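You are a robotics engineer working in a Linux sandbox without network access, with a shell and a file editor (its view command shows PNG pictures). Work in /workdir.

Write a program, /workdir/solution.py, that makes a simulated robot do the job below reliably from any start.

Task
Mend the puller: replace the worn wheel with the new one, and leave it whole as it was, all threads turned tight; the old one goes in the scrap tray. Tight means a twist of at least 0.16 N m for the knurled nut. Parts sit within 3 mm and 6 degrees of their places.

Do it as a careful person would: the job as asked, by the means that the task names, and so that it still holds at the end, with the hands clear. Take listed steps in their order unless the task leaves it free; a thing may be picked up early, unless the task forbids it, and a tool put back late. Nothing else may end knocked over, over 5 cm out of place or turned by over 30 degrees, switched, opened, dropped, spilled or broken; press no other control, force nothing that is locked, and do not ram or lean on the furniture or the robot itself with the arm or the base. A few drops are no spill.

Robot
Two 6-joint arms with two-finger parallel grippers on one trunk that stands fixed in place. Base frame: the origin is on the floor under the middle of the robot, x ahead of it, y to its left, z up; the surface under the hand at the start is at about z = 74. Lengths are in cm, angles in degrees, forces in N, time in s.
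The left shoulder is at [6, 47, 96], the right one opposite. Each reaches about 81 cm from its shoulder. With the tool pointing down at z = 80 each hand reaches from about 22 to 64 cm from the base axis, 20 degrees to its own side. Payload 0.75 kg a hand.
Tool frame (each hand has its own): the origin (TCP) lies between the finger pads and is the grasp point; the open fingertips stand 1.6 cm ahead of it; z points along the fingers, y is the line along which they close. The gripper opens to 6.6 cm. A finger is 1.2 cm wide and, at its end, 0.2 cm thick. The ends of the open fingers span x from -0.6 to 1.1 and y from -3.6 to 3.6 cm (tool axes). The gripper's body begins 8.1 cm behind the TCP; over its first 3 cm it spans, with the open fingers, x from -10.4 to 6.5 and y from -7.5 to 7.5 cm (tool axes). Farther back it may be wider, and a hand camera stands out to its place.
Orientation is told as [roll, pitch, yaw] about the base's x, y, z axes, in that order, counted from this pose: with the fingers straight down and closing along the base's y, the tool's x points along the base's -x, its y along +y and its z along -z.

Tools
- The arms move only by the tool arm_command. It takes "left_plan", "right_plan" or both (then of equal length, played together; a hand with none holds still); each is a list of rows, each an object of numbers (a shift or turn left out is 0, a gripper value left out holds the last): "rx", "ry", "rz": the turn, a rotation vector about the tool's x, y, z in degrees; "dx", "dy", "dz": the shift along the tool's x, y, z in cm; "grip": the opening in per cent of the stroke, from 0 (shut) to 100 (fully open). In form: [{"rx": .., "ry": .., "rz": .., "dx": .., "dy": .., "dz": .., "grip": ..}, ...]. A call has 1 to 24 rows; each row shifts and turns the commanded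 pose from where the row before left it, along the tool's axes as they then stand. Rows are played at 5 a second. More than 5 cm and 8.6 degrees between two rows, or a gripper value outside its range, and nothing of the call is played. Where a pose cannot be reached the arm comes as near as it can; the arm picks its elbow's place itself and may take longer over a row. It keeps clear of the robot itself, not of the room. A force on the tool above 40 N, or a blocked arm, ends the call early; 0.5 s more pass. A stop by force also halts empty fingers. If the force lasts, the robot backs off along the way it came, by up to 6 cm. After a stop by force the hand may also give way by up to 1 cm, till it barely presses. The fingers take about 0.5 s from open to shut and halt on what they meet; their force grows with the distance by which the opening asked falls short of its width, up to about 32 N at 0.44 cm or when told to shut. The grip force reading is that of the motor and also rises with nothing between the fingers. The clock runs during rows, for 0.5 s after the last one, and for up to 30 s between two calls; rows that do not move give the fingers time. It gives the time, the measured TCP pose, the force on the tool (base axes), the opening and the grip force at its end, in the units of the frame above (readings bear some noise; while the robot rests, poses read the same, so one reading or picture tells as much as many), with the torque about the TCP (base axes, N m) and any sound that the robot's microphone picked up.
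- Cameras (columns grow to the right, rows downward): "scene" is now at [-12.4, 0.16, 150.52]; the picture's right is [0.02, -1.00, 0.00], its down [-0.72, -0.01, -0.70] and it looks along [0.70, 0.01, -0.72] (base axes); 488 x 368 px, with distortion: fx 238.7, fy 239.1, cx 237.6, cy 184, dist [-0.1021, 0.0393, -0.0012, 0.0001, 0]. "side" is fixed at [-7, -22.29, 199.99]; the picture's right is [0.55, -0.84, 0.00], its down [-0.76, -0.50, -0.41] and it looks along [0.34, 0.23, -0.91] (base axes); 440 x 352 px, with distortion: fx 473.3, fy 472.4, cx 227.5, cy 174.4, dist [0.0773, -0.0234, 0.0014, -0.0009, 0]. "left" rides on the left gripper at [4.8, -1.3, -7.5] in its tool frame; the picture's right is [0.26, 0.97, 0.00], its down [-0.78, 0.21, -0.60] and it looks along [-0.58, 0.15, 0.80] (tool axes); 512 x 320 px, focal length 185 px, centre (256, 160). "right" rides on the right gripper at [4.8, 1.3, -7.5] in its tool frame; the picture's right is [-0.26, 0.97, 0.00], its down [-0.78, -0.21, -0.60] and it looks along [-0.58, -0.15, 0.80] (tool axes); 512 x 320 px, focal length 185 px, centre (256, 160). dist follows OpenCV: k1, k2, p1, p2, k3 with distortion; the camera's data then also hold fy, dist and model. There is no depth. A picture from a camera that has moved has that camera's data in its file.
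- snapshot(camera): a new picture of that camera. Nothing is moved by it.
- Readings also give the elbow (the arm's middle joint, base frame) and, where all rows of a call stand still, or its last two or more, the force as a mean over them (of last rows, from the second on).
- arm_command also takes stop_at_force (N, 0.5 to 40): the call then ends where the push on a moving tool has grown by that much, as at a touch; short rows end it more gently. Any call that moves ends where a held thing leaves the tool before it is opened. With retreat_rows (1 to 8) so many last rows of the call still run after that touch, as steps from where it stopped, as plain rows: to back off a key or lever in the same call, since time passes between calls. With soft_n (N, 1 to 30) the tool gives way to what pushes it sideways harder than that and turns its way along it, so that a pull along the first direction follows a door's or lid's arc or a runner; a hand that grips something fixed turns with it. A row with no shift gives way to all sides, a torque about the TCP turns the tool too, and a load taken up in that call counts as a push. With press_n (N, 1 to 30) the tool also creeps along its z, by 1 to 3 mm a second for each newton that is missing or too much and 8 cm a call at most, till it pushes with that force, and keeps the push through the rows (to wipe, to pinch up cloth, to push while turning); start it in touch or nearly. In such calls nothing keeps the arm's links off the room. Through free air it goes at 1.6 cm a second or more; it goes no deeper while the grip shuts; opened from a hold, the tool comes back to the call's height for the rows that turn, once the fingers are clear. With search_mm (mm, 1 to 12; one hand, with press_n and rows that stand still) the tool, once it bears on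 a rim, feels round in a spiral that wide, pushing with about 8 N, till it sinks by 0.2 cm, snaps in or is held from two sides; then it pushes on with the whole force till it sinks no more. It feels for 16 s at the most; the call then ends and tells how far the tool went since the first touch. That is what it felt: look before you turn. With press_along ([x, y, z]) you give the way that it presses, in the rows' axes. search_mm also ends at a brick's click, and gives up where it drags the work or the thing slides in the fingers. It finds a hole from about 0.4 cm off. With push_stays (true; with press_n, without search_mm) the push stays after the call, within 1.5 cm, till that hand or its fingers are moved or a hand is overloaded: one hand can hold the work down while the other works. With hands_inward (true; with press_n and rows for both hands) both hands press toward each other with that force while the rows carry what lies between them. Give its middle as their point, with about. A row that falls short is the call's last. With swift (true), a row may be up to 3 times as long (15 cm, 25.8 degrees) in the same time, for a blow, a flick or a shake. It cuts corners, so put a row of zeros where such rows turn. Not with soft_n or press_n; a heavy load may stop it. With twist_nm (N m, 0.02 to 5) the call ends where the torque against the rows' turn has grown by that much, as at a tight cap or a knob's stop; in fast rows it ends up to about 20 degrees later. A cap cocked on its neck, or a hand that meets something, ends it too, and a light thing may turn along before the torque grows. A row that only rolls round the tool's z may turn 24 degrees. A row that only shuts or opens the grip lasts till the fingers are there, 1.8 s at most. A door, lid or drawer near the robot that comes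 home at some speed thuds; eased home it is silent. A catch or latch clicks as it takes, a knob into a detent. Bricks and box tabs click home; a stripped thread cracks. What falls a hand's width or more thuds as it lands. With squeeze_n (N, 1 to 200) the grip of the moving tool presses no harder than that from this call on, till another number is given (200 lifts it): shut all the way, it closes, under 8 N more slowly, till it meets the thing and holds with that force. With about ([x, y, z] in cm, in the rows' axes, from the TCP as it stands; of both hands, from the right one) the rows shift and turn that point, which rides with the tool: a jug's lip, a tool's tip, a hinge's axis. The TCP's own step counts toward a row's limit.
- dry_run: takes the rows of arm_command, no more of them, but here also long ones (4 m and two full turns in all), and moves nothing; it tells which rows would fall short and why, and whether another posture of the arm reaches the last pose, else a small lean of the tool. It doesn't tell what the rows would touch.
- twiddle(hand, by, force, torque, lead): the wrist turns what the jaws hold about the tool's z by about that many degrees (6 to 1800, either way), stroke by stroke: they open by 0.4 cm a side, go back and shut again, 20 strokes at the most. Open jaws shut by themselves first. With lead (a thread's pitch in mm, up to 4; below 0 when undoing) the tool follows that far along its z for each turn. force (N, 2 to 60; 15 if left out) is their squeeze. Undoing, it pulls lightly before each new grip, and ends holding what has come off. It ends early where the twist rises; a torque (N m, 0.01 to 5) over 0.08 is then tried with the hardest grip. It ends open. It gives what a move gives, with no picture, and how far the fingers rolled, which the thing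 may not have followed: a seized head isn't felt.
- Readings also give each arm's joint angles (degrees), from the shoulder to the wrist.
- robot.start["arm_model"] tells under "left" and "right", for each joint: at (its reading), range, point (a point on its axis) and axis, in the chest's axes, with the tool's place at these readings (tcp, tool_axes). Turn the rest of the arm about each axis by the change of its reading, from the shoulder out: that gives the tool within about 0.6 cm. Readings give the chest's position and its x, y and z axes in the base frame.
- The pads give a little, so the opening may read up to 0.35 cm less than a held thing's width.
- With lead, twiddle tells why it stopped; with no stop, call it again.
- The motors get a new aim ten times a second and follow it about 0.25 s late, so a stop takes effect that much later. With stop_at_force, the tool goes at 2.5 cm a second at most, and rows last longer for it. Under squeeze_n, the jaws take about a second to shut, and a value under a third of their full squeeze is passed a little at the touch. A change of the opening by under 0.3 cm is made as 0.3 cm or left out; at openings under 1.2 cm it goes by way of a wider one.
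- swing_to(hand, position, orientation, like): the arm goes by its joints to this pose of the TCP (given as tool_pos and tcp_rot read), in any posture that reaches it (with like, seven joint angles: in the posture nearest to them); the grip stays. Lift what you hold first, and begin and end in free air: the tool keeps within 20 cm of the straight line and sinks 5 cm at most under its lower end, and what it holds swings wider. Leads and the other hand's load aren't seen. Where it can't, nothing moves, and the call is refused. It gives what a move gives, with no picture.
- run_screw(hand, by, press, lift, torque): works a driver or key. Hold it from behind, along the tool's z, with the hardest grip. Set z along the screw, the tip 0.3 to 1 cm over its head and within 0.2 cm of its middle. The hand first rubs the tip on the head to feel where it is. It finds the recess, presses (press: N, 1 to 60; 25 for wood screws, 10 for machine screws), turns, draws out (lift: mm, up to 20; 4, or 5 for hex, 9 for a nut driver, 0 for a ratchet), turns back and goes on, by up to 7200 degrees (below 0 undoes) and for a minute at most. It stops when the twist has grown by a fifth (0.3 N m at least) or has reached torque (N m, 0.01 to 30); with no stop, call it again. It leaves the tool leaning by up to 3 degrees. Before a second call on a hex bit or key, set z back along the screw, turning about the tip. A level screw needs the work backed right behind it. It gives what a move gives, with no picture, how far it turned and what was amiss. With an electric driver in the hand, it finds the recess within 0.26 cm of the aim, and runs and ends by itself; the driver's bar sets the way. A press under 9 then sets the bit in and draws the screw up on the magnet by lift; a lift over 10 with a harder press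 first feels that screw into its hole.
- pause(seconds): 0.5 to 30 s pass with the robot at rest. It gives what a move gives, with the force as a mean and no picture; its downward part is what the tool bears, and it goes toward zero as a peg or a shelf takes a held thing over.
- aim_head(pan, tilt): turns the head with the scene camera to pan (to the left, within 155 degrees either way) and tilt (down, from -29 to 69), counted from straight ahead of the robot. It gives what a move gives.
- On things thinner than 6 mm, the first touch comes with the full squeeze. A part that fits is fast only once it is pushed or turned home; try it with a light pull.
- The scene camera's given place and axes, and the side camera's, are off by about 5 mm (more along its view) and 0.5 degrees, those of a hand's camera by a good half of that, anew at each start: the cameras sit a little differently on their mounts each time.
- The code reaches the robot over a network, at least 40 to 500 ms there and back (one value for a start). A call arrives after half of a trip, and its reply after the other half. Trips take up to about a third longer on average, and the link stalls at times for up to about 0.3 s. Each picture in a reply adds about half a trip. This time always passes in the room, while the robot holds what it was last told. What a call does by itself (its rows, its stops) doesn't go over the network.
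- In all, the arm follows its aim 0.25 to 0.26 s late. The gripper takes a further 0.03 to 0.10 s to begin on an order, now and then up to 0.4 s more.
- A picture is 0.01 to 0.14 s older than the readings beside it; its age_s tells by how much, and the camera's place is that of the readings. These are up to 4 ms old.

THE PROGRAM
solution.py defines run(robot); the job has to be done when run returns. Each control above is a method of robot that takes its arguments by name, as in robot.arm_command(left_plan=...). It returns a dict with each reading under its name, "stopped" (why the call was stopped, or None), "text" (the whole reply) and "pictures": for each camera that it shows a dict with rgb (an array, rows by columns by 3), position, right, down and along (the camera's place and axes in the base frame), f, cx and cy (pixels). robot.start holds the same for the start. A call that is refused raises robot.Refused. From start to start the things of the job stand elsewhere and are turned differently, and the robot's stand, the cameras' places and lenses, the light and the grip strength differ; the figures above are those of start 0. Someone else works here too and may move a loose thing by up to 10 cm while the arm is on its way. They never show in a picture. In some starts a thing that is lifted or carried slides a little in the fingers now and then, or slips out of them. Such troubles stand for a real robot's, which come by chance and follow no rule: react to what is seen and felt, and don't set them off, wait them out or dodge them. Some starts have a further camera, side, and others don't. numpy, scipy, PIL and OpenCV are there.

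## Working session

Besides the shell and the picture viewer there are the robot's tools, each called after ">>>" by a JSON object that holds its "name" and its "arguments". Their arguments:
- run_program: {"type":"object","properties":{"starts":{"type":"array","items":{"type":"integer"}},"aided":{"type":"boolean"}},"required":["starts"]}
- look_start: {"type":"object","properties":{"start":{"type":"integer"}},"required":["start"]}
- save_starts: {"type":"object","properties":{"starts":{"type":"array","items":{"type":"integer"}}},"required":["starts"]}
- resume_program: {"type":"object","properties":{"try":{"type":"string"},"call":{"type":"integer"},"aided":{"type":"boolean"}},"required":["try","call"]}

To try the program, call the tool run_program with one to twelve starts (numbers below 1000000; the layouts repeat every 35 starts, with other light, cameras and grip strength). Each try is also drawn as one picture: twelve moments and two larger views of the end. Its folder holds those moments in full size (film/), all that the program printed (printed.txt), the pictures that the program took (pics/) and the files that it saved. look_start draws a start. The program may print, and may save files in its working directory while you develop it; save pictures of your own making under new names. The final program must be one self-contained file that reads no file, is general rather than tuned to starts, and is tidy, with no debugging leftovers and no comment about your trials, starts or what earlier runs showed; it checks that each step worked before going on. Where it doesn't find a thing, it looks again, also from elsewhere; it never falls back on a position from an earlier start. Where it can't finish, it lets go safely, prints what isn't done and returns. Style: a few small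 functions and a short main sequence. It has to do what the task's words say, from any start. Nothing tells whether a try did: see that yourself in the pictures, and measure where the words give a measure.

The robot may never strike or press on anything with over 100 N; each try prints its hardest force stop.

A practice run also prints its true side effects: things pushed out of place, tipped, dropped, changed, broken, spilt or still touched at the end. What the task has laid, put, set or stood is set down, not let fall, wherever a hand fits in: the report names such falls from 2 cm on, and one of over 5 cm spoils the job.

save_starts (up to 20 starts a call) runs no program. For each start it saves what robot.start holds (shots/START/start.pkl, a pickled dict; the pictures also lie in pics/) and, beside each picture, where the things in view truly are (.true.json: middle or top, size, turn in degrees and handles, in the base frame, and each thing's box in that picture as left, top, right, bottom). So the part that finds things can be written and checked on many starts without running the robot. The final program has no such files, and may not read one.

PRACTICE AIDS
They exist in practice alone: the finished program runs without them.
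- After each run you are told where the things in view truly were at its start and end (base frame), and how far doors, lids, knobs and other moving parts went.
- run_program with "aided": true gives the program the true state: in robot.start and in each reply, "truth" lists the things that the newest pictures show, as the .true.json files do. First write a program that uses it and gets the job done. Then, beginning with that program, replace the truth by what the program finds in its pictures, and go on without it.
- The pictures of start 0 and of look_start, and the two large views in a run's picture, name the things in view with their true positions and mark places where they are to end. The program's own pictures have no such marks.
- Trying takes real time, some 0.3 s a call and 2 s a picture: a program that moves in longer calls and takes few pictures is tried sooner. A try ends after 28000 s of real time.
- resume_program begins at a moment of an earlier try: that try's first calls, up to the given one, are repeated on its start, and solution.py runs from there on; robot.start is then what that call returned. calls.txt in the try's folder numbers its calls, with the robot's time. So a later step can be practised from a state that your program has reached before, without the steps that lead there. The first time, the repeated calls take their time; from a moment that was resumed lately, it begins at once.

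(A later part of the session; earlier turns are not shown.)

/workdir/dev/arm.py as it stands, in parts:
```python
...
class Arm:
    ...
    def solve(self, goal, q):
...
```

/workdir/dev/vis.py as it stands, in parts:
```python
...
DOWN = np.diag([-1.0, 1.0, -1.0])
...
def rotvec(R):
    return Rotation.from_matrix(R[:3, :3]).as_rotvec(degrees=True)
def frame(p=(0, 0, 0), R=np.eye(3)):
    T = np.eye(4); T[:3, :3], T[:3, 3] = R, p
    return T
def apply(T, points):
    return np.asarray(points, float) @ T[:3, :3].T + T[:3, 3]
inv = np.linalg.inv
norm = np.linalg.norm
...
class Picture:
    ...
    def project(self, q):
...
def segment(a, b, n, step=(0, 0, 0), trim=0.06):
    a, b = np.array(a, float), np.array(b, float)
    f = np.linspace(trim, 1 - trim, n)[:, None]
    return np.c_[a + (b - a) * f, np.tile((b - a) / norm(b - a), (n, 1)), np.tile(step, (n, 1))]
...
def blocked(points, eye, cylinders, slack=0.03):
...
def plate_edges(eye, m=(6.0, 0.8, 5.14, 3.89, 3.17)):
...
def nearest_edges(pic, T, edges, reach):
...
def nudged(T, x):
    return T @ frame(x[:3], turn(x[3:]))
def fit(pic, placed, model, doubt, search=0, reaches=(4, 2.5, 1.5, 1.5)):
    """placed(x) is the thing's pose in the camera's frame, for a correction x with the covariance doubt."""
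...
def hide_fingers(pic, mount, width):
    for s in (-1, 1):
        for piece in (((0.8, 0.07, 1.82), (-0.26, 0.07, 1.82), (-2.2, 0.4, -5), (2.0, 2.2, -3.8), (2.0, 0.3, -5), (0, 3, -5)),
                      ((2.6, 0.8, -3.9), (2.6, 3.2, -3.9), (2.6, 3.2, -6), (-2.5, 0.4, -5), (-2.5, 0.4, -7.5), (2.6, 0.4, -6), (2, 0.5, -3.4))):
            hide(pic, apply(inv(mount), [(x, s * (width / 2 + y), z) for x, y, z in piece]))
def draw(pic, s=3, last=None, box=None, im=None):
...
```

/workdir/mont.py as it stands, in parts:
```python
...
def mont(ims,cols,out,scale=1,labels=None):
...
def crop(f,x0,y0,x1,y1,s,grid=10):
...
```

>>> {"name": "run_program", "arguments": {"starts": [0], "aided": true}}

```text
start 0: the program ran to its end; ended at 267 s after 168 calls; force stops 1, the hardest at 40 N; side effects: none; picture: runs/011_start0/film.png
truly, at the start (base frame, cm): wheel middle [35.4, 16.2, 75.1], turned 81.0 degrees; wheel middle [38.5, 0.5, 83.1], turned -90.0 degrees; toothed pulley middle [38.5, 0.5, 85.2], turned -90.0 degrees; knurled nut middle [38.5, 0.5, 87.3], turned -90.0 degrees; worn wheel middle [38.5, 0.5, 78.5], turned -90.0 degrees; scrap tray top [39.5, -14.7, 74.4], turned -90.0 degrees; binding thread cone middle [28.5, -29.2, 82.4], turned -40.0 degrees; scrap tray middle [39.5, -14.7, 75.5], turned -90.0 degrees; binding thread cone middle [41.0, -29.2, 82.4], turned 10.0 degrees; binding thread cone middle [53.5, -29.2, 82.4], turned -90.0 degrees; square post middle [50.0, -39.7, 86.6], turned -90.0 degrees; puller leaflet middle [64.8, 1.5, 87.3], turned -92.0 degrees; square post middle [56.0, -39.7, 86.6], turned -90.0 degrees
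truly, at the end (base frame, cm): wheel middle [35.4, 16.2, 75.1], turned 81.0 degrees; spacer sleeve middle [45.9, 18.9, 75.2], turned -70.0 degrees; wheel middle [43.7, 12.6, 75.1], turned -136.0 degrees; toothed pulley middle [26.5, 7.1, 75.0], turned -58.0 degrees; knurled nut middle [27.1, -2.8, 75.0], turned 129.0 degrees; worn wheel middle [38.5, 0.5, 78.5], turned -90.0 degrees; scrap tray top [39.5, -14.7, 74.4], turned -90.0 degrees; scrap tray middle [39.5, -14.7, 75.5], turned -90.0 degrees; puller leaflet middle [64.8, 1.5, 87.3], turned -92.0 degrees; binding thread cone middle [28.5, -29.2, 82.4], turned -40.0 degrees; binding thread cone middle [41.0, -29.2, 82.4], turned 10.0 degrees; square post middle [50.0, -39.7, 86.6], turned -90.0 degrees; binding thread cone middle [53.5, -29.2, 82.4], turned -90.0 degrees; square post middle [56.0, -39.7, 86.6], turned -90.0 degrees; post holder middle [53.0, -39.7, 75.6], turned 0.0 degrees; thread guide bar middle [27.0, -58.2, 75.8], turned -90.0 degrees
truly, parts that move: door lever turns from 0 (shut) to 40 (open) degrees: -0 at the start, -0 to -0 on the way, -0 at the end
76 -0.11  0.17  0.54]
  locate 0.75 272 [ 0.04 -0.06  0.06 -0.22 -0.18 -0.09] [ 0.2   1.2  -1.22 -0.26  0.11  4.71 -0.11  0.21  0.54]
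  locate 0.78 281 [ 0.01 -0.01 -0.06  0.01 -0.02 -0.04] [ 0.21  1.25 -1.23 -0.28  0.07  4.68 -0.1   0.21  0.52]
at [ 0.11 -0.14  0.69 -0.51 -0.33 -0.19]
pulley 4.37 [-0.02  0.04 11.99]
up [ 0.11 -0.08  0.69 -0.33 -0.45 -0.25] [-4.5  7.4 -4.2]
down pulley -0.3129539208285168 [-4.5  6.6  7.4]
[('wheel', [35.4, 16.2, 75.1], 0), ('spacer sleeve', [38.5, 0.5, 80.8], 0), ('wheel', [38.5, 0.5, 83.1], 0), ('toothed pulley', [26.5, 7.1, 75.0], 0), ('knurled nut', [27.1, -2.8, 75.0], 0), ('worn wheel', [38.5, 0.5, 78.5], 0)]
  locate 0.68 299 [-0.03  0.02 -0.21  0.24  0.21  0.01] [ 0.23  1.53 -1.32 -0.25  0.19  4.71 -0.1   0.22  0.52]
  locate 0.73 272 [ 0.05 -0.08  0.18 -0.19 -0.17 -0.02] [ 0.26  1.45 -1.51 -0.28  0.2   4.72 -0.08  0.21  0.53]
  locate 0.63 229 [0.01 0.06 0.06 0.   0.02 0.  ] [ 0.22  1.39 -1.39 -0.27  0.16  4.69 -0.07  0.23  0.58]
at [ 0.18 -0.08  0.71 -0.41 -0.64  0.13]
wheel 5.38 [-0.06  0.1   9.53]
up [ 0.18 -0.11  0.65 -0.42 -0.64  0.06] [-6.4  8.9 -3.3]
down wheel -0.6154263297698579 [-6.5  5.6  3.6]
[('wheel', [35.4, 16.2, 75.1], 0), ('spacer sleeve', [38.5, 0.5, 80.8], 0), ('wheel', [43.7, 12.8, 75.1], 0), ('toothed pulley', [26.5, 7.1, 75.0], 0), ('knurled nut', [27.1, -2.8, 75.0], 0), ('worn wheel', [38.5, 0.5, 78.5], 0)]
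  locate 0.69 312 [-0.06  0.07 -0.2   0.12  0.09  0.  ] [ 0.23  1.32 -0.97 -0.26 -0.04  4.69 -0.06  0.21  0.54]
  locate 0.71 299 [ 0.03 -0.04  0.02 -0.    0.01 -0.05] [ 0.25  1.38 -1.07 -0.25  0.01  4.66 -0.03  0.19  0.57]
  locate 0.59 232 [ 0.09 -0.05  0.1  -0.26 -0.23  0.01] [ 0.23  1.31 -1.07 -0.29 -0.27  4.66 -0.03  0.21  0.6 ]
at [ 0.   -0.03  0.14 -0.02 -0.14  0.08]
sleeve 3.07 [0.02 0.09 7.71]
up [-0.02 -0.02  0.51 -0.07 -0.05 -0.11] [-2.2  3.1 -1.9]
down sleeve -0.043957599430055616 [-0.6 -0.3 10.5]
[('wheel', [35.4, 16.2, 75.1], 0), ('spacer sleeve', [45.9, 18.9, 75.2], 0), ('wheel', [43.7, 12.6, 75.1], 0), ('toothed pulley', [26.5, 7.1, 75.0], 0), ('knurled nut', [27.1, -2.8, 75.0], 0), ('worn wheel', [38.5, 0.5, 78.5], 0)]
  locate 0.67 282 [-0.04  0.11  0.23  0.89  0.68  0.09] [ 0.31  1.57 -2.09 -0.25  1.61  4.78  0.01  0.33  0.71]
  locate 0.48 184 [0. 0. 0. 0. 0. 0.] [ 0.31  1.57 -2.09 -0.25  1.61  4.78  0.01  0.33  0.71]
  locate 0.39 141 [0. 0. 0. 0. 0. 0.] [ 0.31  1.57 -2.09 -0.25  1.61  4.78  0.01  0.33  0.71]
at [-0.02 -0.02 -0.64 -0.02  0.05  0.04] [-17.2  25.   22.1]
```

```bash
cd /workdir; cut -c1-220 runs/011_start0/printed.txt | head -22 | tail -16; grep STOP runs/011_start0/printed.txt; python3 -c "
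import pickle,cv2;from mont import *
L=pickle.load(open('runs/011_start0/log.pkl','rb'))
print([(i,l['tag']) for i,l in enumerate(L)])
S=[l for l in L if l['tag'] not in ('','lift')]
ims=[l['data']['rgb'][:,:,::-1][0:250,110:390] for l in S]
mont(ims,7,'v/a.png',1,[l['tag'] for l in S])"
```

```text
  locate 0.72 170 [-0.07 -0.01  0.04 -0.15 -0.06  0.09] [ 0.19  0.59 -0.16 -0.25 -0.42  4.57 -0.09  0.06  0.42]
0 [ 0.02 -0.07 14.51] [-0.07 -0.03 14.65] [-0.03  0.05 15.39] 3.65 [0.02, -0.18, -0.04] [ -5.1   8.  -19.4] [([38.5, 0.5, 87.5], 0, -177.0)]
1 [-0.01 -0.05 14.63] [-0.02 -0.07 14.74] [-0.05  0.05 15.22] 3.64 [0.11, 0.17, -0.02] [ -2.8   4.4 -18.7] [([38.5, 0.5, 87.6], 0, 93.0)]
2 [-0.04 -0.06 14.51] [-0.02 -0.05 14.62] [-0.05  0.09 14.96] 3.64 [-0.14, -0.05, -0.02] [  8.2 -10.4 -14.1] [([38.5, 0.5, 87.7], 0, 3.0)]
STOPPED stopped in row 2 (left hand): the force on the tool passed its limit at 40 N (the readings are from after the stop); the commanded pose is now the measured one
3 [-0.25  0.02 14.63] [ 0.03  0.15 14.75] [ 0.01  0.24 14.98] 3.64 [-0.13, -0.16, -0.06] [-3.1  4.7 -3.8] [([38.5, 0.5, 87.9], 0, -87.0)]
4 [-0.08 -0.02 15.03] [-0.05 -0.02 15.13] [ 0.    0.17 15.69] 3.64 [-0.09, -0.2, -0.06] [  1.3  -0.7 -15.1] [([38.5, 0.5, 88.0], 0, -177.0)]
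5 [-0.08 -0.05 14.9 ] [-0.02 -0.02 15.  ] [ 0.    0.19 15.64] 3.65 [-0.12, -0.25, -0.07] [ -4.9   8.  -20.5] [([38.5, 0.5, 88.1], 0, 93.0)]
6 [-0.03 -0.06 15.36] [-0.04 -0.07 15.48] [-0.04  0.01 15.68] 3.63 [-0.02, -0.05, -0.05] [ -2.2   3.  -18.8] [([38.5, 0.5, 88.3], 0, 4.0)]
7 [-0.16 -0.04 15.23] [ 0.03  0.03 15.34] [-0.07  0.07 16.47] 3.63 [-0.09, -0.15, -0.02] [-3.   3.1 -3.5] [([38.4, 0.5, 89.5], 1, -83.0)]
down nut -0.19894107442200681 [-3.2  7.2  5.5]
[('wheel', [35.4, 16.2, 75.1], 0), ('spacer sleeve', [38.5, 0.5, 80.8], 0), ('wheel', [38.5, 0.5, 83.1], 0), ('toothed pulley', [38.5, 0.5, 85.2], 0), ('knurled nut', [27.1, -2.8, 75.0], 0), ('worn wheel', [38.5, 0.5, 78
  locate 0.72 323 [ 0.09 -0.02  0.07  0.28  0.24  0.2 ] [ 0.17  1.21 -1.13 -0.24  0.3   4.76 -0.11  0.17  0.54]
  locate 0.75 272 [ 0.04 -0.06  0.06 -0.22 -0.18 -0.09] [ 0.2   1.2  -1.22 -0.26  0.11  4.71 -0.11  0.21  0.54]
  locate 0.78 281 [ 0.01 -0.01 -0.06  0.01 -0.02 -0.04] [ 0.21  1.25 -1.23 -0.28  0.07  4.68 -0.1   0.21  0.52]
at [ 0.11 -0.14  0.69 -0.51 -0.33 -0.19]
STOPPED stopped in row 2 (left hand): the force on the tool passed its limit at 40 N (the readings are from after the stop); the commanded pose is now the measured one
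[(0, ''), (1, ''), (2, ''), (3, ''), (4, ''), (5, ''), (6, 'lift'), (7, 'lift'), (8, 'lift'), (9, 'lift'), (10, 'lift'), (11, 'lift'), (12, 'lift'), (13, 'lift'), (14, 'held nut'), (15, 'over nut'), (16, 'parked nut'), (17, 'stack'), (18, 'stack'), (19, 'stack'), (20, 'gripped pulley'), (21, 'held pulley'), (22, 'over pulley'), (23, 'parked pulley'), (24, 'stack'), (25, 'stack'), (26, 'stack'), (27, 'gripped wheel'), (28, 'held wheel'), (29, 'over wheel'), (30, 'parked wheel'), (31, 'stack'), (32, 'stack'), (33, 'stack'), (34, 'gripped sleeve'), (35, 'held sleeve'), (36, 'over sleeve'), (37, 'parked sleeve'), (38, 'stack'), (39, 'stack'), (40, 'stack'), (41, 'low')]
```

View /workdir/v/a.png

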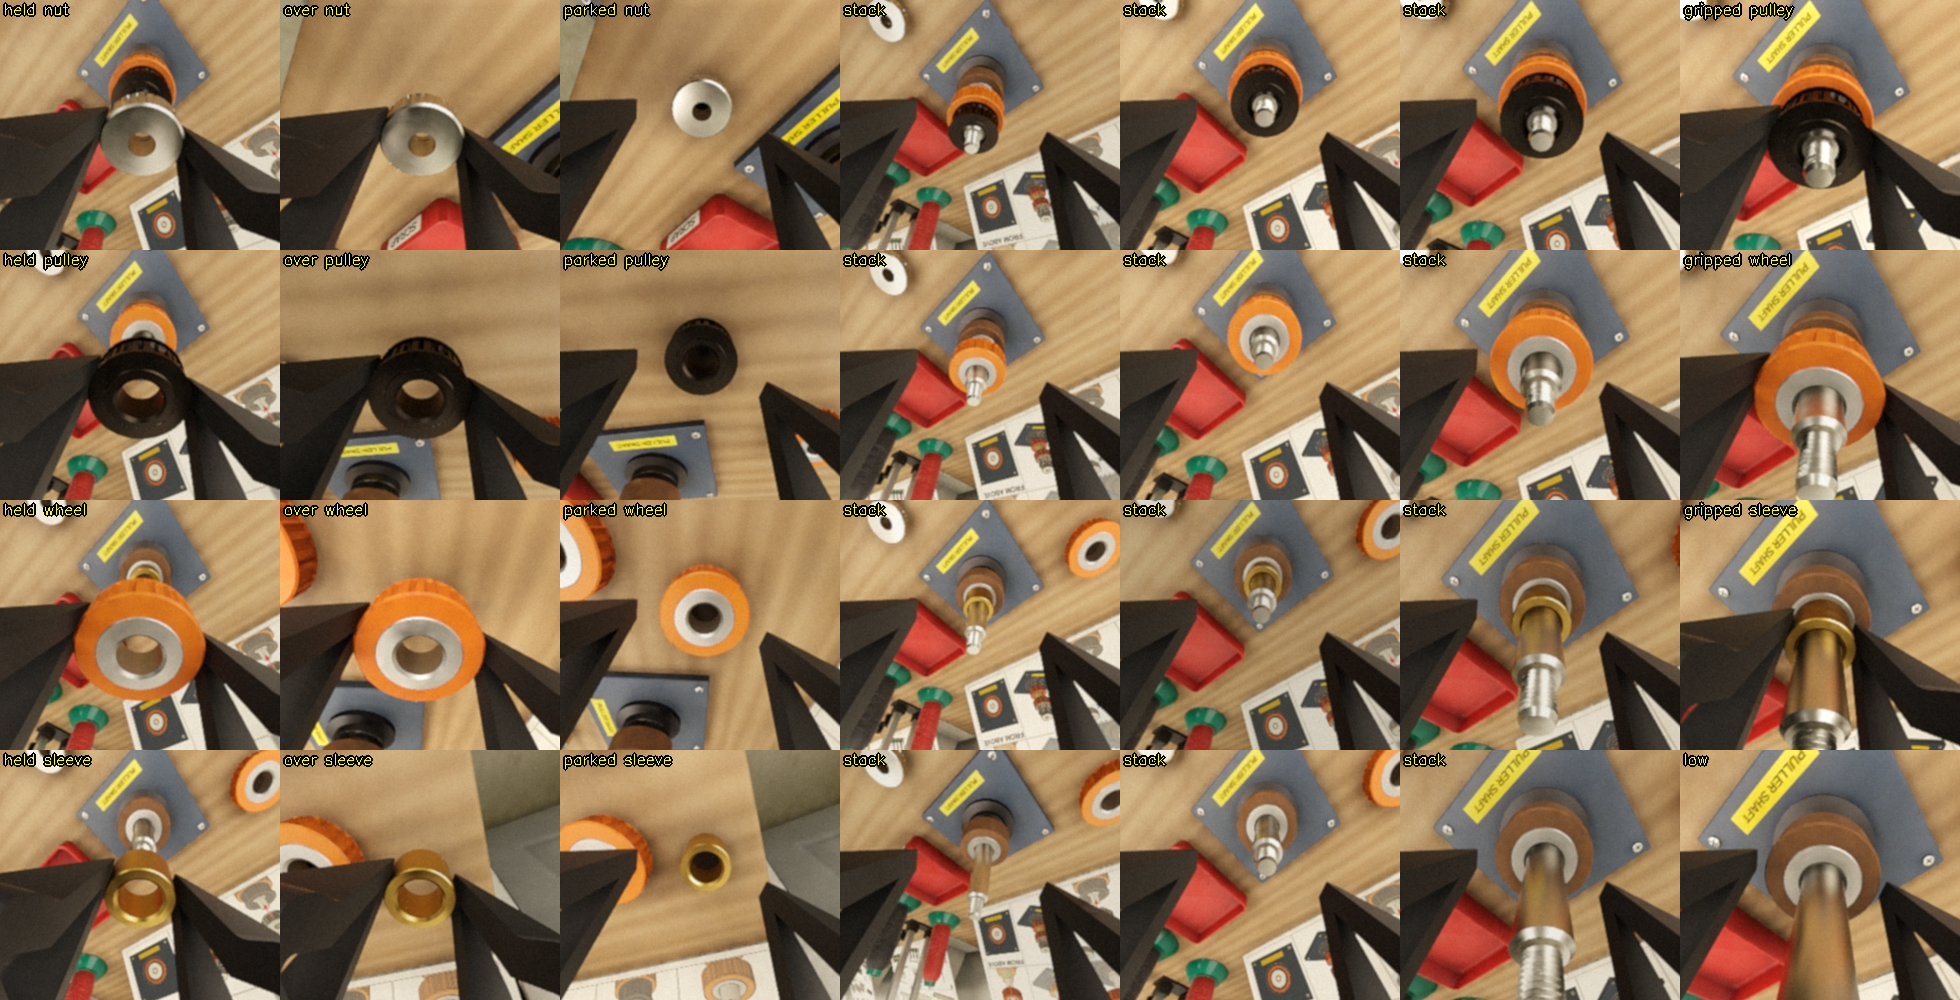

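```bash
cd /workdir; python3 -c "
import pickle,cv2;from mont import *
L=pickle.load(open('runs/011_start0/log.pkl','rb'))
g=lambda i:L[i]['data']['rgb'][:,:,::-1].copy()
ims=[crop(g(38),180,20,320,190,4),crop(g(33),180,80,320,250,4),crop(g(34),180,100,320,270,4),crop(g(27),180,110,320,280,4),crop(g(20),180,40,320,210,4),crop(g(40),180,110,320,280,4)]
mont(ims,3,'v/a.png',1)
ims=[crop(g(i),180,60,320,210,4) for i in (15,22,29,36)]+[crop(g(i),190,50,320,170,4) for i in (16,23,30,37)]
mont(ims,4,'v/b.png',0.9)"
```

```text
(no output)
```

View /workdir/v/a.png

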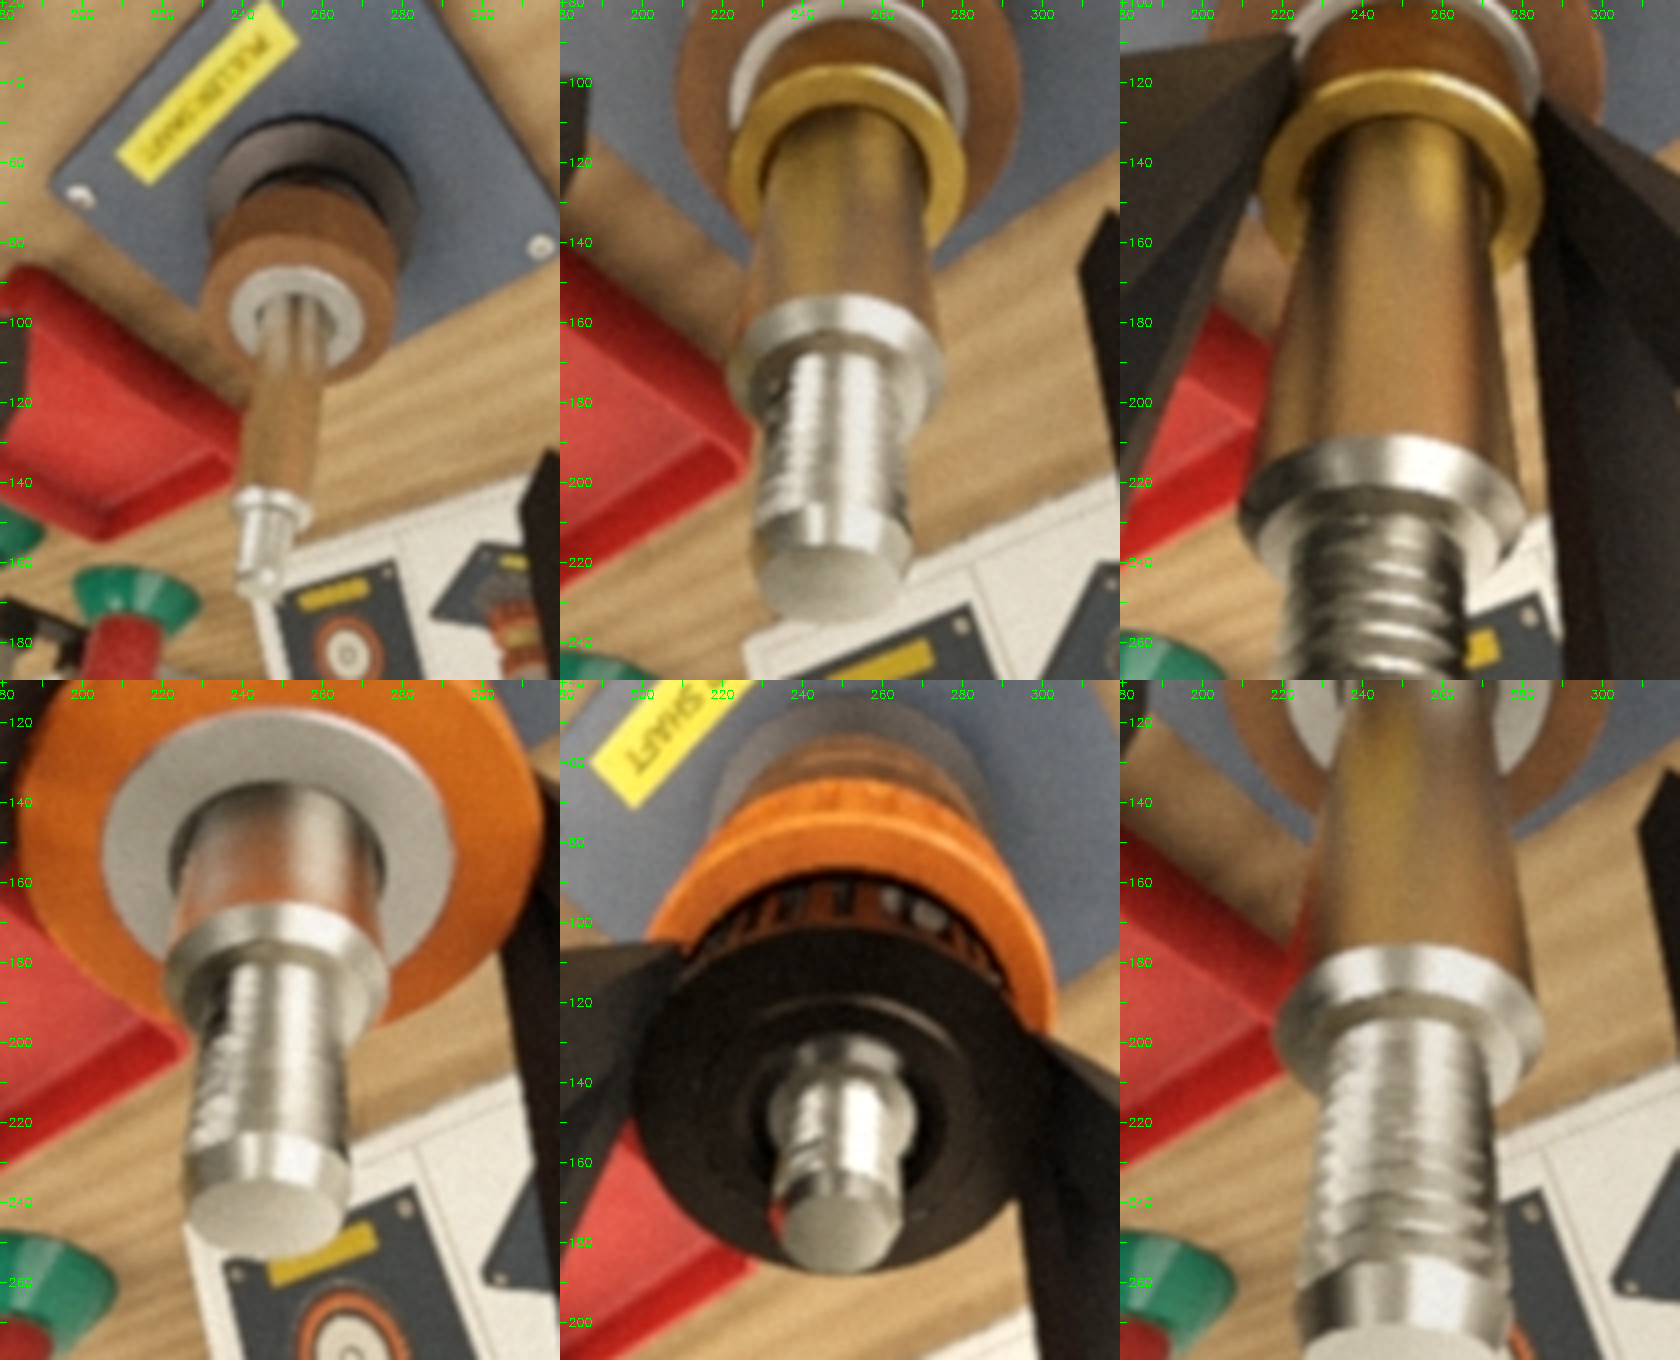

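View /workdir/v/b.png

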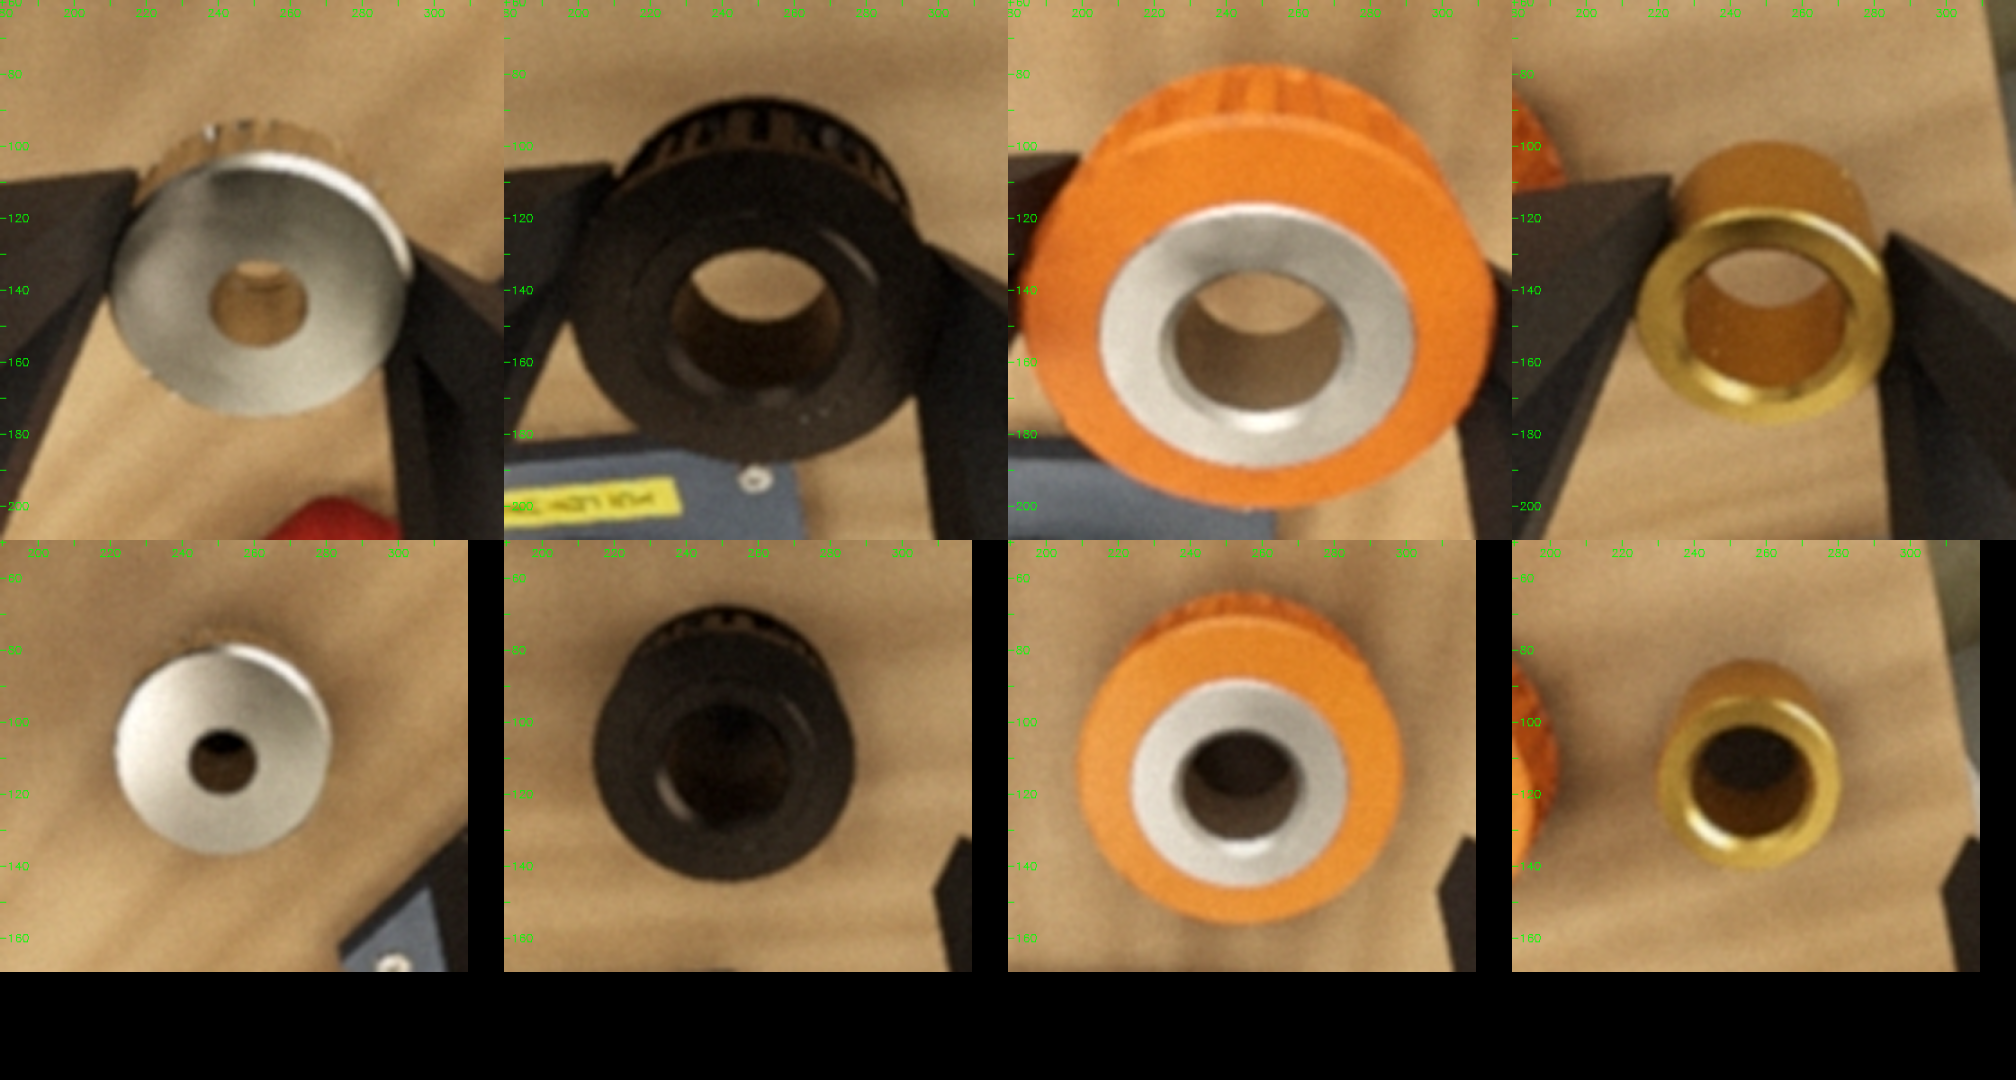

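```bash
cd /workdir; cat > dev/ba1.py <<'EOF'
import sys; sys.path.insert(0,'/workdir')
exec(open('dev/vis.py').read())
from mont import *
np.set_printoptions(precision=3,suppress=True,linewidth=170)
D0=dict(wz0=.15,wz1=2.05,wr=2.76,hub=1.85,wbz=2.15,wbr=1.12,oz0=.15,oz1=2.05,orr=2.68,sz0=.05,sz1=2.3,sr=1.6,sbz=2.35,sbr=1.12,pz0=0.0,pz1=2.05,pr=2.25,nz0=.75,nz1=1.9,nr=1.86,nb=.6,fz=1.3,fr=3.3,shz=11.8,shr=1.0,tz=13.75,tr=.6,topz=14.,topr=.5)
K=list(D0)
W=np.array([0.,90,160])
def parts(d):
    return dict(worn=((d['oz0'],d['oz1'],d['orr']),[(2.2,d['hub'],W),(d['wbz'],d['wbr'],0*W)]),wheel=((d['wz0'],d['wz1'],d['wr']),[(2.2,d['hub'],W),(d['wbz'],d['wbr'],0*W)]),
      sleeve=((d['sz0'],d['sz1'],d['sr']),[(d['sbz'],d['sbr'],0*W)]),pulley=((d['pz0'],d['pz1'],d['pr']),[]),nut=((d['nz0'],d['nz1'],d['nr']),[(2.0,d['nb'],0*W)]))
SEATS=[3.4,5.6,8.0,10.2,12.3]
def circ(z,r,step=(0,0,0),n=40):
    a=np.arange(n)*2*np.pi/n
    return np.c_[r*np.cos(a),r*np.sin(a),np.full(n,z),-np.sin(a),np.cos(a),np.zeros(n),np.tile(step,(n,1))]
def flk(z0,z1,r,eye):
    a=np.arctan2(eye[1],eye[0]); b=np.arccos(min(r/max(norm(eye[:2]),1e-6),1))
    return [segment((r*np.cos(c),r*np.sin(c),z0),(r*np.cos(c),r*np.sin(c),z1),4,trim=.15) for c in (a-b,a+b)]
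def model(d,eye,what,held=None):
    P=parts(d); e=[];cyl=[]
    items=[(what,0)] if isinstance(what,str) else list(zip(what,SEATS))
    if not isinstance(what,str):
        e+=plate_edges(eye)+[circ(d['fz'],d['fr'])]
        cyl+=[(.8,d['fz'],d['fr']),(1.3,3.4,2.0),(3.4,d['shz'],d['shr']),(12,d['tz'],d['tr'])]
        if len(what)<5: e+=[circ(d['shz'],d['shr'],n=24),circ(d['topz'],d['topr'],n=16)]+flk(12.2,d['tz'],d['tr'],eye)
    for n,s in items:
        (a,b,r),rings=P[n]
        cyl.append((s+a,s+b,r)); e+=[circ(s+a,r),circ(s+b,r)]+flk(s+a,s+b,r,eye)+[circ(s+z,rr,st) for z,rr,st in rings]
    e=np.vstack(e)
    return e,~blocked(e[:,:3],eye,cyl)
L=pickle.load(open('runs/011_start0/log.pkl','rb'))
full=['worn','sleeve','wheel','pulley','nut']
V=[]
PU=frame((38.5,.5,74))
spots=dict(nut=(27.1,-2.8),pulley=(26.5,7.1),wheel=(43.7,12.8),sleeve=(45.9,18.9))
for i,l in enumerate(L):
    pic=Picture(l['data']); hide_fingers(pic,l['mount'],l['width'])
    cam=l['pose']@l['mount']; tag=l['tag'].split()
    if i<5: V.append([i,pic,full,inv(cam)@PU,cam])
    elif l['tag']=='stack': V.append([i,pic,l['stack'],inv(cam)@PU,cam])
    elif l['tag']=='low': V.append([i,pic,full[:1],inv(cam)@PU,cam])
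    elif tag and tag[0]=='parked': V.append([i,pic,tag[1],inv(cam)@frame((*spots[tag[1]],74)),cam])
    elif tag and tag[0] in('over','held'):
        pic.hidden[:]=0; V.append([i,pic,tag[1],inv(l['mount'])@frame((0,0,2.0),DOWN),cam])
d=dict(D0)
for v in V:
    def m(eye):
        e,ok=model(d,eye,v[2]); return e[ok]
    T=v[3]; x,_,sh,n=fit(v[1],lambda x:nudged(T,x),m,np.diag(np.square([.5,.5,.5,1,1,.01 if isinstance(v[2],str) else 1])),12,(5,4,2.5,1.5))
    v[3]=nudged(T,x); v.append(v[3].copy())
for it,reach in enumerate((3,3,2.5,2,2,1.5,1.5)):
    N=len(K)+6*len(V); H=np.zeros((N,N)); g=np.zeros(N)
    H[:len(K),:len(K)]=np.eye(len(K))/.15**2; g[:len(K)]=np.array([D0[k]-d[k] for k in K])/.15**2
    for k in ('wr','pr','sr','nr'): H[K.index(k),K.index(k)]+=1/.01**2; g[K.index(k)]+=(D0[k]-d[k])/.01**2
    sh=[]
    for j,v in enumerate(V):
        pic,T=v[1],v[3]; eye=inv(T)[:3,3]; e,ok=model(d,eye,v[2]); e=e[ok]
        uv,across,off,w,seen=nearest_edges(pic,T,e,reach)
        J=np.zeros((len(e),N))
        for a,k in enumerate(K):
            e2=model({**d,k:d[k]+.01},eye,v[2])[0][ok]; J[:,a]=((pic.project(apply(T,e2[:,:3]))-uv)*across).sum(1)/.01
        o=len(K)+6*j
        for a in range(6): J[:,o+a]=((pic.project(apply(nudged(T,.01*np.eye(6)[a]),e[:,:3]))-uv)*across).sum(1)/.01
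        ww=w/(1+(off/(.4*reach))**2)**2/.8**2
        H+=J.T@(J*ww[:,None]); g+=J.T@(ww*off)
        pr=1/np.square([1,1,1,.5,.5,.01] if isinstance(v[2],str) else [1,1,1,2,2,2]); dT=inv(v[3])@v[5]
        H[o:o+6,o:o+6]+=np.diag(pr); g[o:o+6]+=pr*np.r_[dT[:3,3],rotvec(dT)]
        sh.append(((w>.2)&(abs(off)<1)).sum()/seen.sum()); v[6:]=[(e,uv,across,off,w,seen,None)]
    s=np.linalg.solve(H,g)
    for a,k in enumerate(K): d[k]+=s[a]
    for j,v in enumerate(V): v[3]=nudged(v[3],s[len(K)+6*j:][:6])
    print(np.mean(sh))
sd=np.sqrt(np.diag(inv(H)))
print({k:(round(d[k],2),round(sd[a],2)) for a,k in enumerate(K)})
for v,s_ in zip(V,sh):
    l=L[v[0]]
    if not isinstance(v[2],str):
        tool=PU@inv(v[3])@inv(l['mount']); rd=l['read']
        print(v[0],len(v[2]),'%.2f'%s_,np.round(tool[:3,3]-PU[:3,3],2),'true-read',np.round(tool[:3,3]-rd[:3,3],2),np.round(rotvec(tool[:3,:3]@rd[:3,:3].T),2))
    else:
        T=l['mount']@v[3] if 'park' not in l['tag'] else v[4]@v[3]
        print(v[0],l['tag'],'%.2f'%s_,np.round(T[:3,3],2),np.round(np.degrees(T[:2,2]),1))
mont([draw(v[1],3,v[6],(150,0,350,270)) for v in V if v[0] in (1,4,17,19,26,33,38,40,15,22,29,36,16,23,30,37)],6,'v/a.png',.55)
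EOF
python3 dev/ba1.py | sed 's/np.float64//g'
```

```text
0.7716693234582962
0.8108490597490544
0.8334933418728567
0.8470863000102155
0.841512285225791
0.8448176002441669
0.8489056445958775
{'wz0': ((0.12), (0.03)), 'wz1': ((2.1), (0.01)), 'wr': ((2.78), (0.0)), 'hub': ((1.87), (0.0)), 'wbz': ((2.26), (0.01)), 'wbr': ((1.15), (0.0)), 'oz0': ((0.09), (0.03)), 'oz1': ((2.06), (0.02)), 'orr': ((2.74), (0.0)), 'sz0': ((0.17), (0.04)), 'sz1': ((2.34), (0.03)), 'sr': ((1.59), (0.01)), 'sbz': ((2.33), (0.03)), 'sbr': ((1.12), (0.01)), 'pz0': ((0.11), (0.02)), 'pz1': ((2.06), (0.02)), 'pr': ((2.22), (0.0)), 'nz0': ((0.68), (0.02)), 'nz1': ((1.96), (0.01)), 'nr': ((1.87), (0.01)), 'nb': ((0.61), (0.0)), 'fz': ((1.01), (0.03)), 'fr': ((3.29), (0.01)), 'shz': ((11.91), (0.01)), 'shr': ((0.98), (0.0)), 'tz': ((13.75), (0.15)), 'tr': ((0.6), (0.01)), 'topz': ((14.05), (0.01)), 'topr': ((0.5), (0.01))}
0 5 0.91 [-2.8   3.63 23.51] true-read [ 0.2  -0.27 -0.21] [0.16 0.56 4.3 ]
1 5 0.82 [-4.    6.07 16.17] true-read [ 0.16 -0.22  0.1 ] [-0.3   1.98  4.  ]
2 5 0.91 [-4.   -0.03 17.47] true-read [ 0.13 -0.05 -0.04] [-0.67  0.67  4.47]
3 5 0.91 [-0.15  3.77 18.58] true-read [-0.01 -0.32 -0.11] [0.74 0.53 4.44]
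4 5 0.90 [ 0.03  0.08 17.56] true-read [ 0.03 -0.11 -0.11] [ 0.32 -0.01  4.31]
14 held nut 0.76 [-0.06  0.01  2.33] [-0.2  0.2]
15 over nut 0.71 [-0.09  0.03  2.36] [ 0.  -0.1]
16 parked nut 0.85 [27.07 -2.89 73.48] [ 0.2 -0. ]
17 4 0.90 [-2.75  4.   19.08] true-read [ 0.14 -0.24 -0.06] [0.11 0.93 4.24]
18 4 0.87 [-0.03 -0.12 17.07] true-read [ 0.   -0.12 -0.17] [0.43 0.02 4.28]
19 4 0.90 [ 0.08 -0.06 14.42] true-read [-0.   -0.11 -0.16] [ 0.34 -0.09  4.36]
21 held pulley 0.88 [-0.04 -0.04  1.8 ] [ 0.4 -0.1]
22 over pulley 0.75 [-0.03 -0.04  1.78] [ 0.4 -0.2]
23 parked pulley 0.95 [26.49  7.02 74.2 ] [ 0.1 -0.3]
24 3 0.91 [-3.  4. 19.] true-read [ 0.1  -0.25 -0.09] [0.07 0.84 4.35]
25 3 0.89 [ 0.17 -0.26 17.41] true-read [-0.02 -0.15 -0.14] [ 0.39 -0.09  4.36]
26 3 0.89 [ 0.17 -0.12 12.51] true-read [-0.02 -0.07 -0.02] [ 0.24 -0.29  4.09]
28 held wheel 0.85 [-0.17 -0.05  1.65] [0.8 0.5]
29 over wheel 0.89 [-0.2  -0.03  1.65] [ 1.5 -0.2]
30 parked wheel 0.90 [43.87 12.77 73.95] [ 0.1 -0.1]
31 2 0.95 [-3.01  4.   19.09] true-read [ 0.13 -0.23 -0.09] [-0.03  0.78  4.28]
32 2 0.90 [ 0.14 -0.08 17.24] true-read [ 0.01 -0.13 -0.25] [0.48 0.13 4.1 ]
33 2 0.88 [ 0.09 -0.05 10.  ] true-read [ 0.03 -0.11 -0.05] [ 0.29 -0.08  4.13]
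35 held sleeve 0.62 [-0.18 -0.01  2.58] [-0.4  0.8]
36 over sleeve 0.58 [-0.13 -0.02  2.44] [-0.3  0.6]
37 parked sleeve 0.65 [46.22 18.85 73.58] [0.3 0.5]
38 1 0.91 [-5.09  6.05 17.09] true-read [ 0.11 -0.25  0.15] [-0.28  1.73  3.94]
39 1 0.92 [ 0.12 -0.44 16.4 ] true-read [ 0.03 -0.12 -0.21] [0.23 0.02 4.13]
40 1 0.89 [ 0.26 -0.37  8.56] true-read [ 0.02 -0.1  -0.07] [0.27 0.02 4.39]
41 1 0.83 [ 0.14 -0.21  6.44] true-read [-0.03 -0.07  0.  ] [ 0.52 -0.28  4.48]
```

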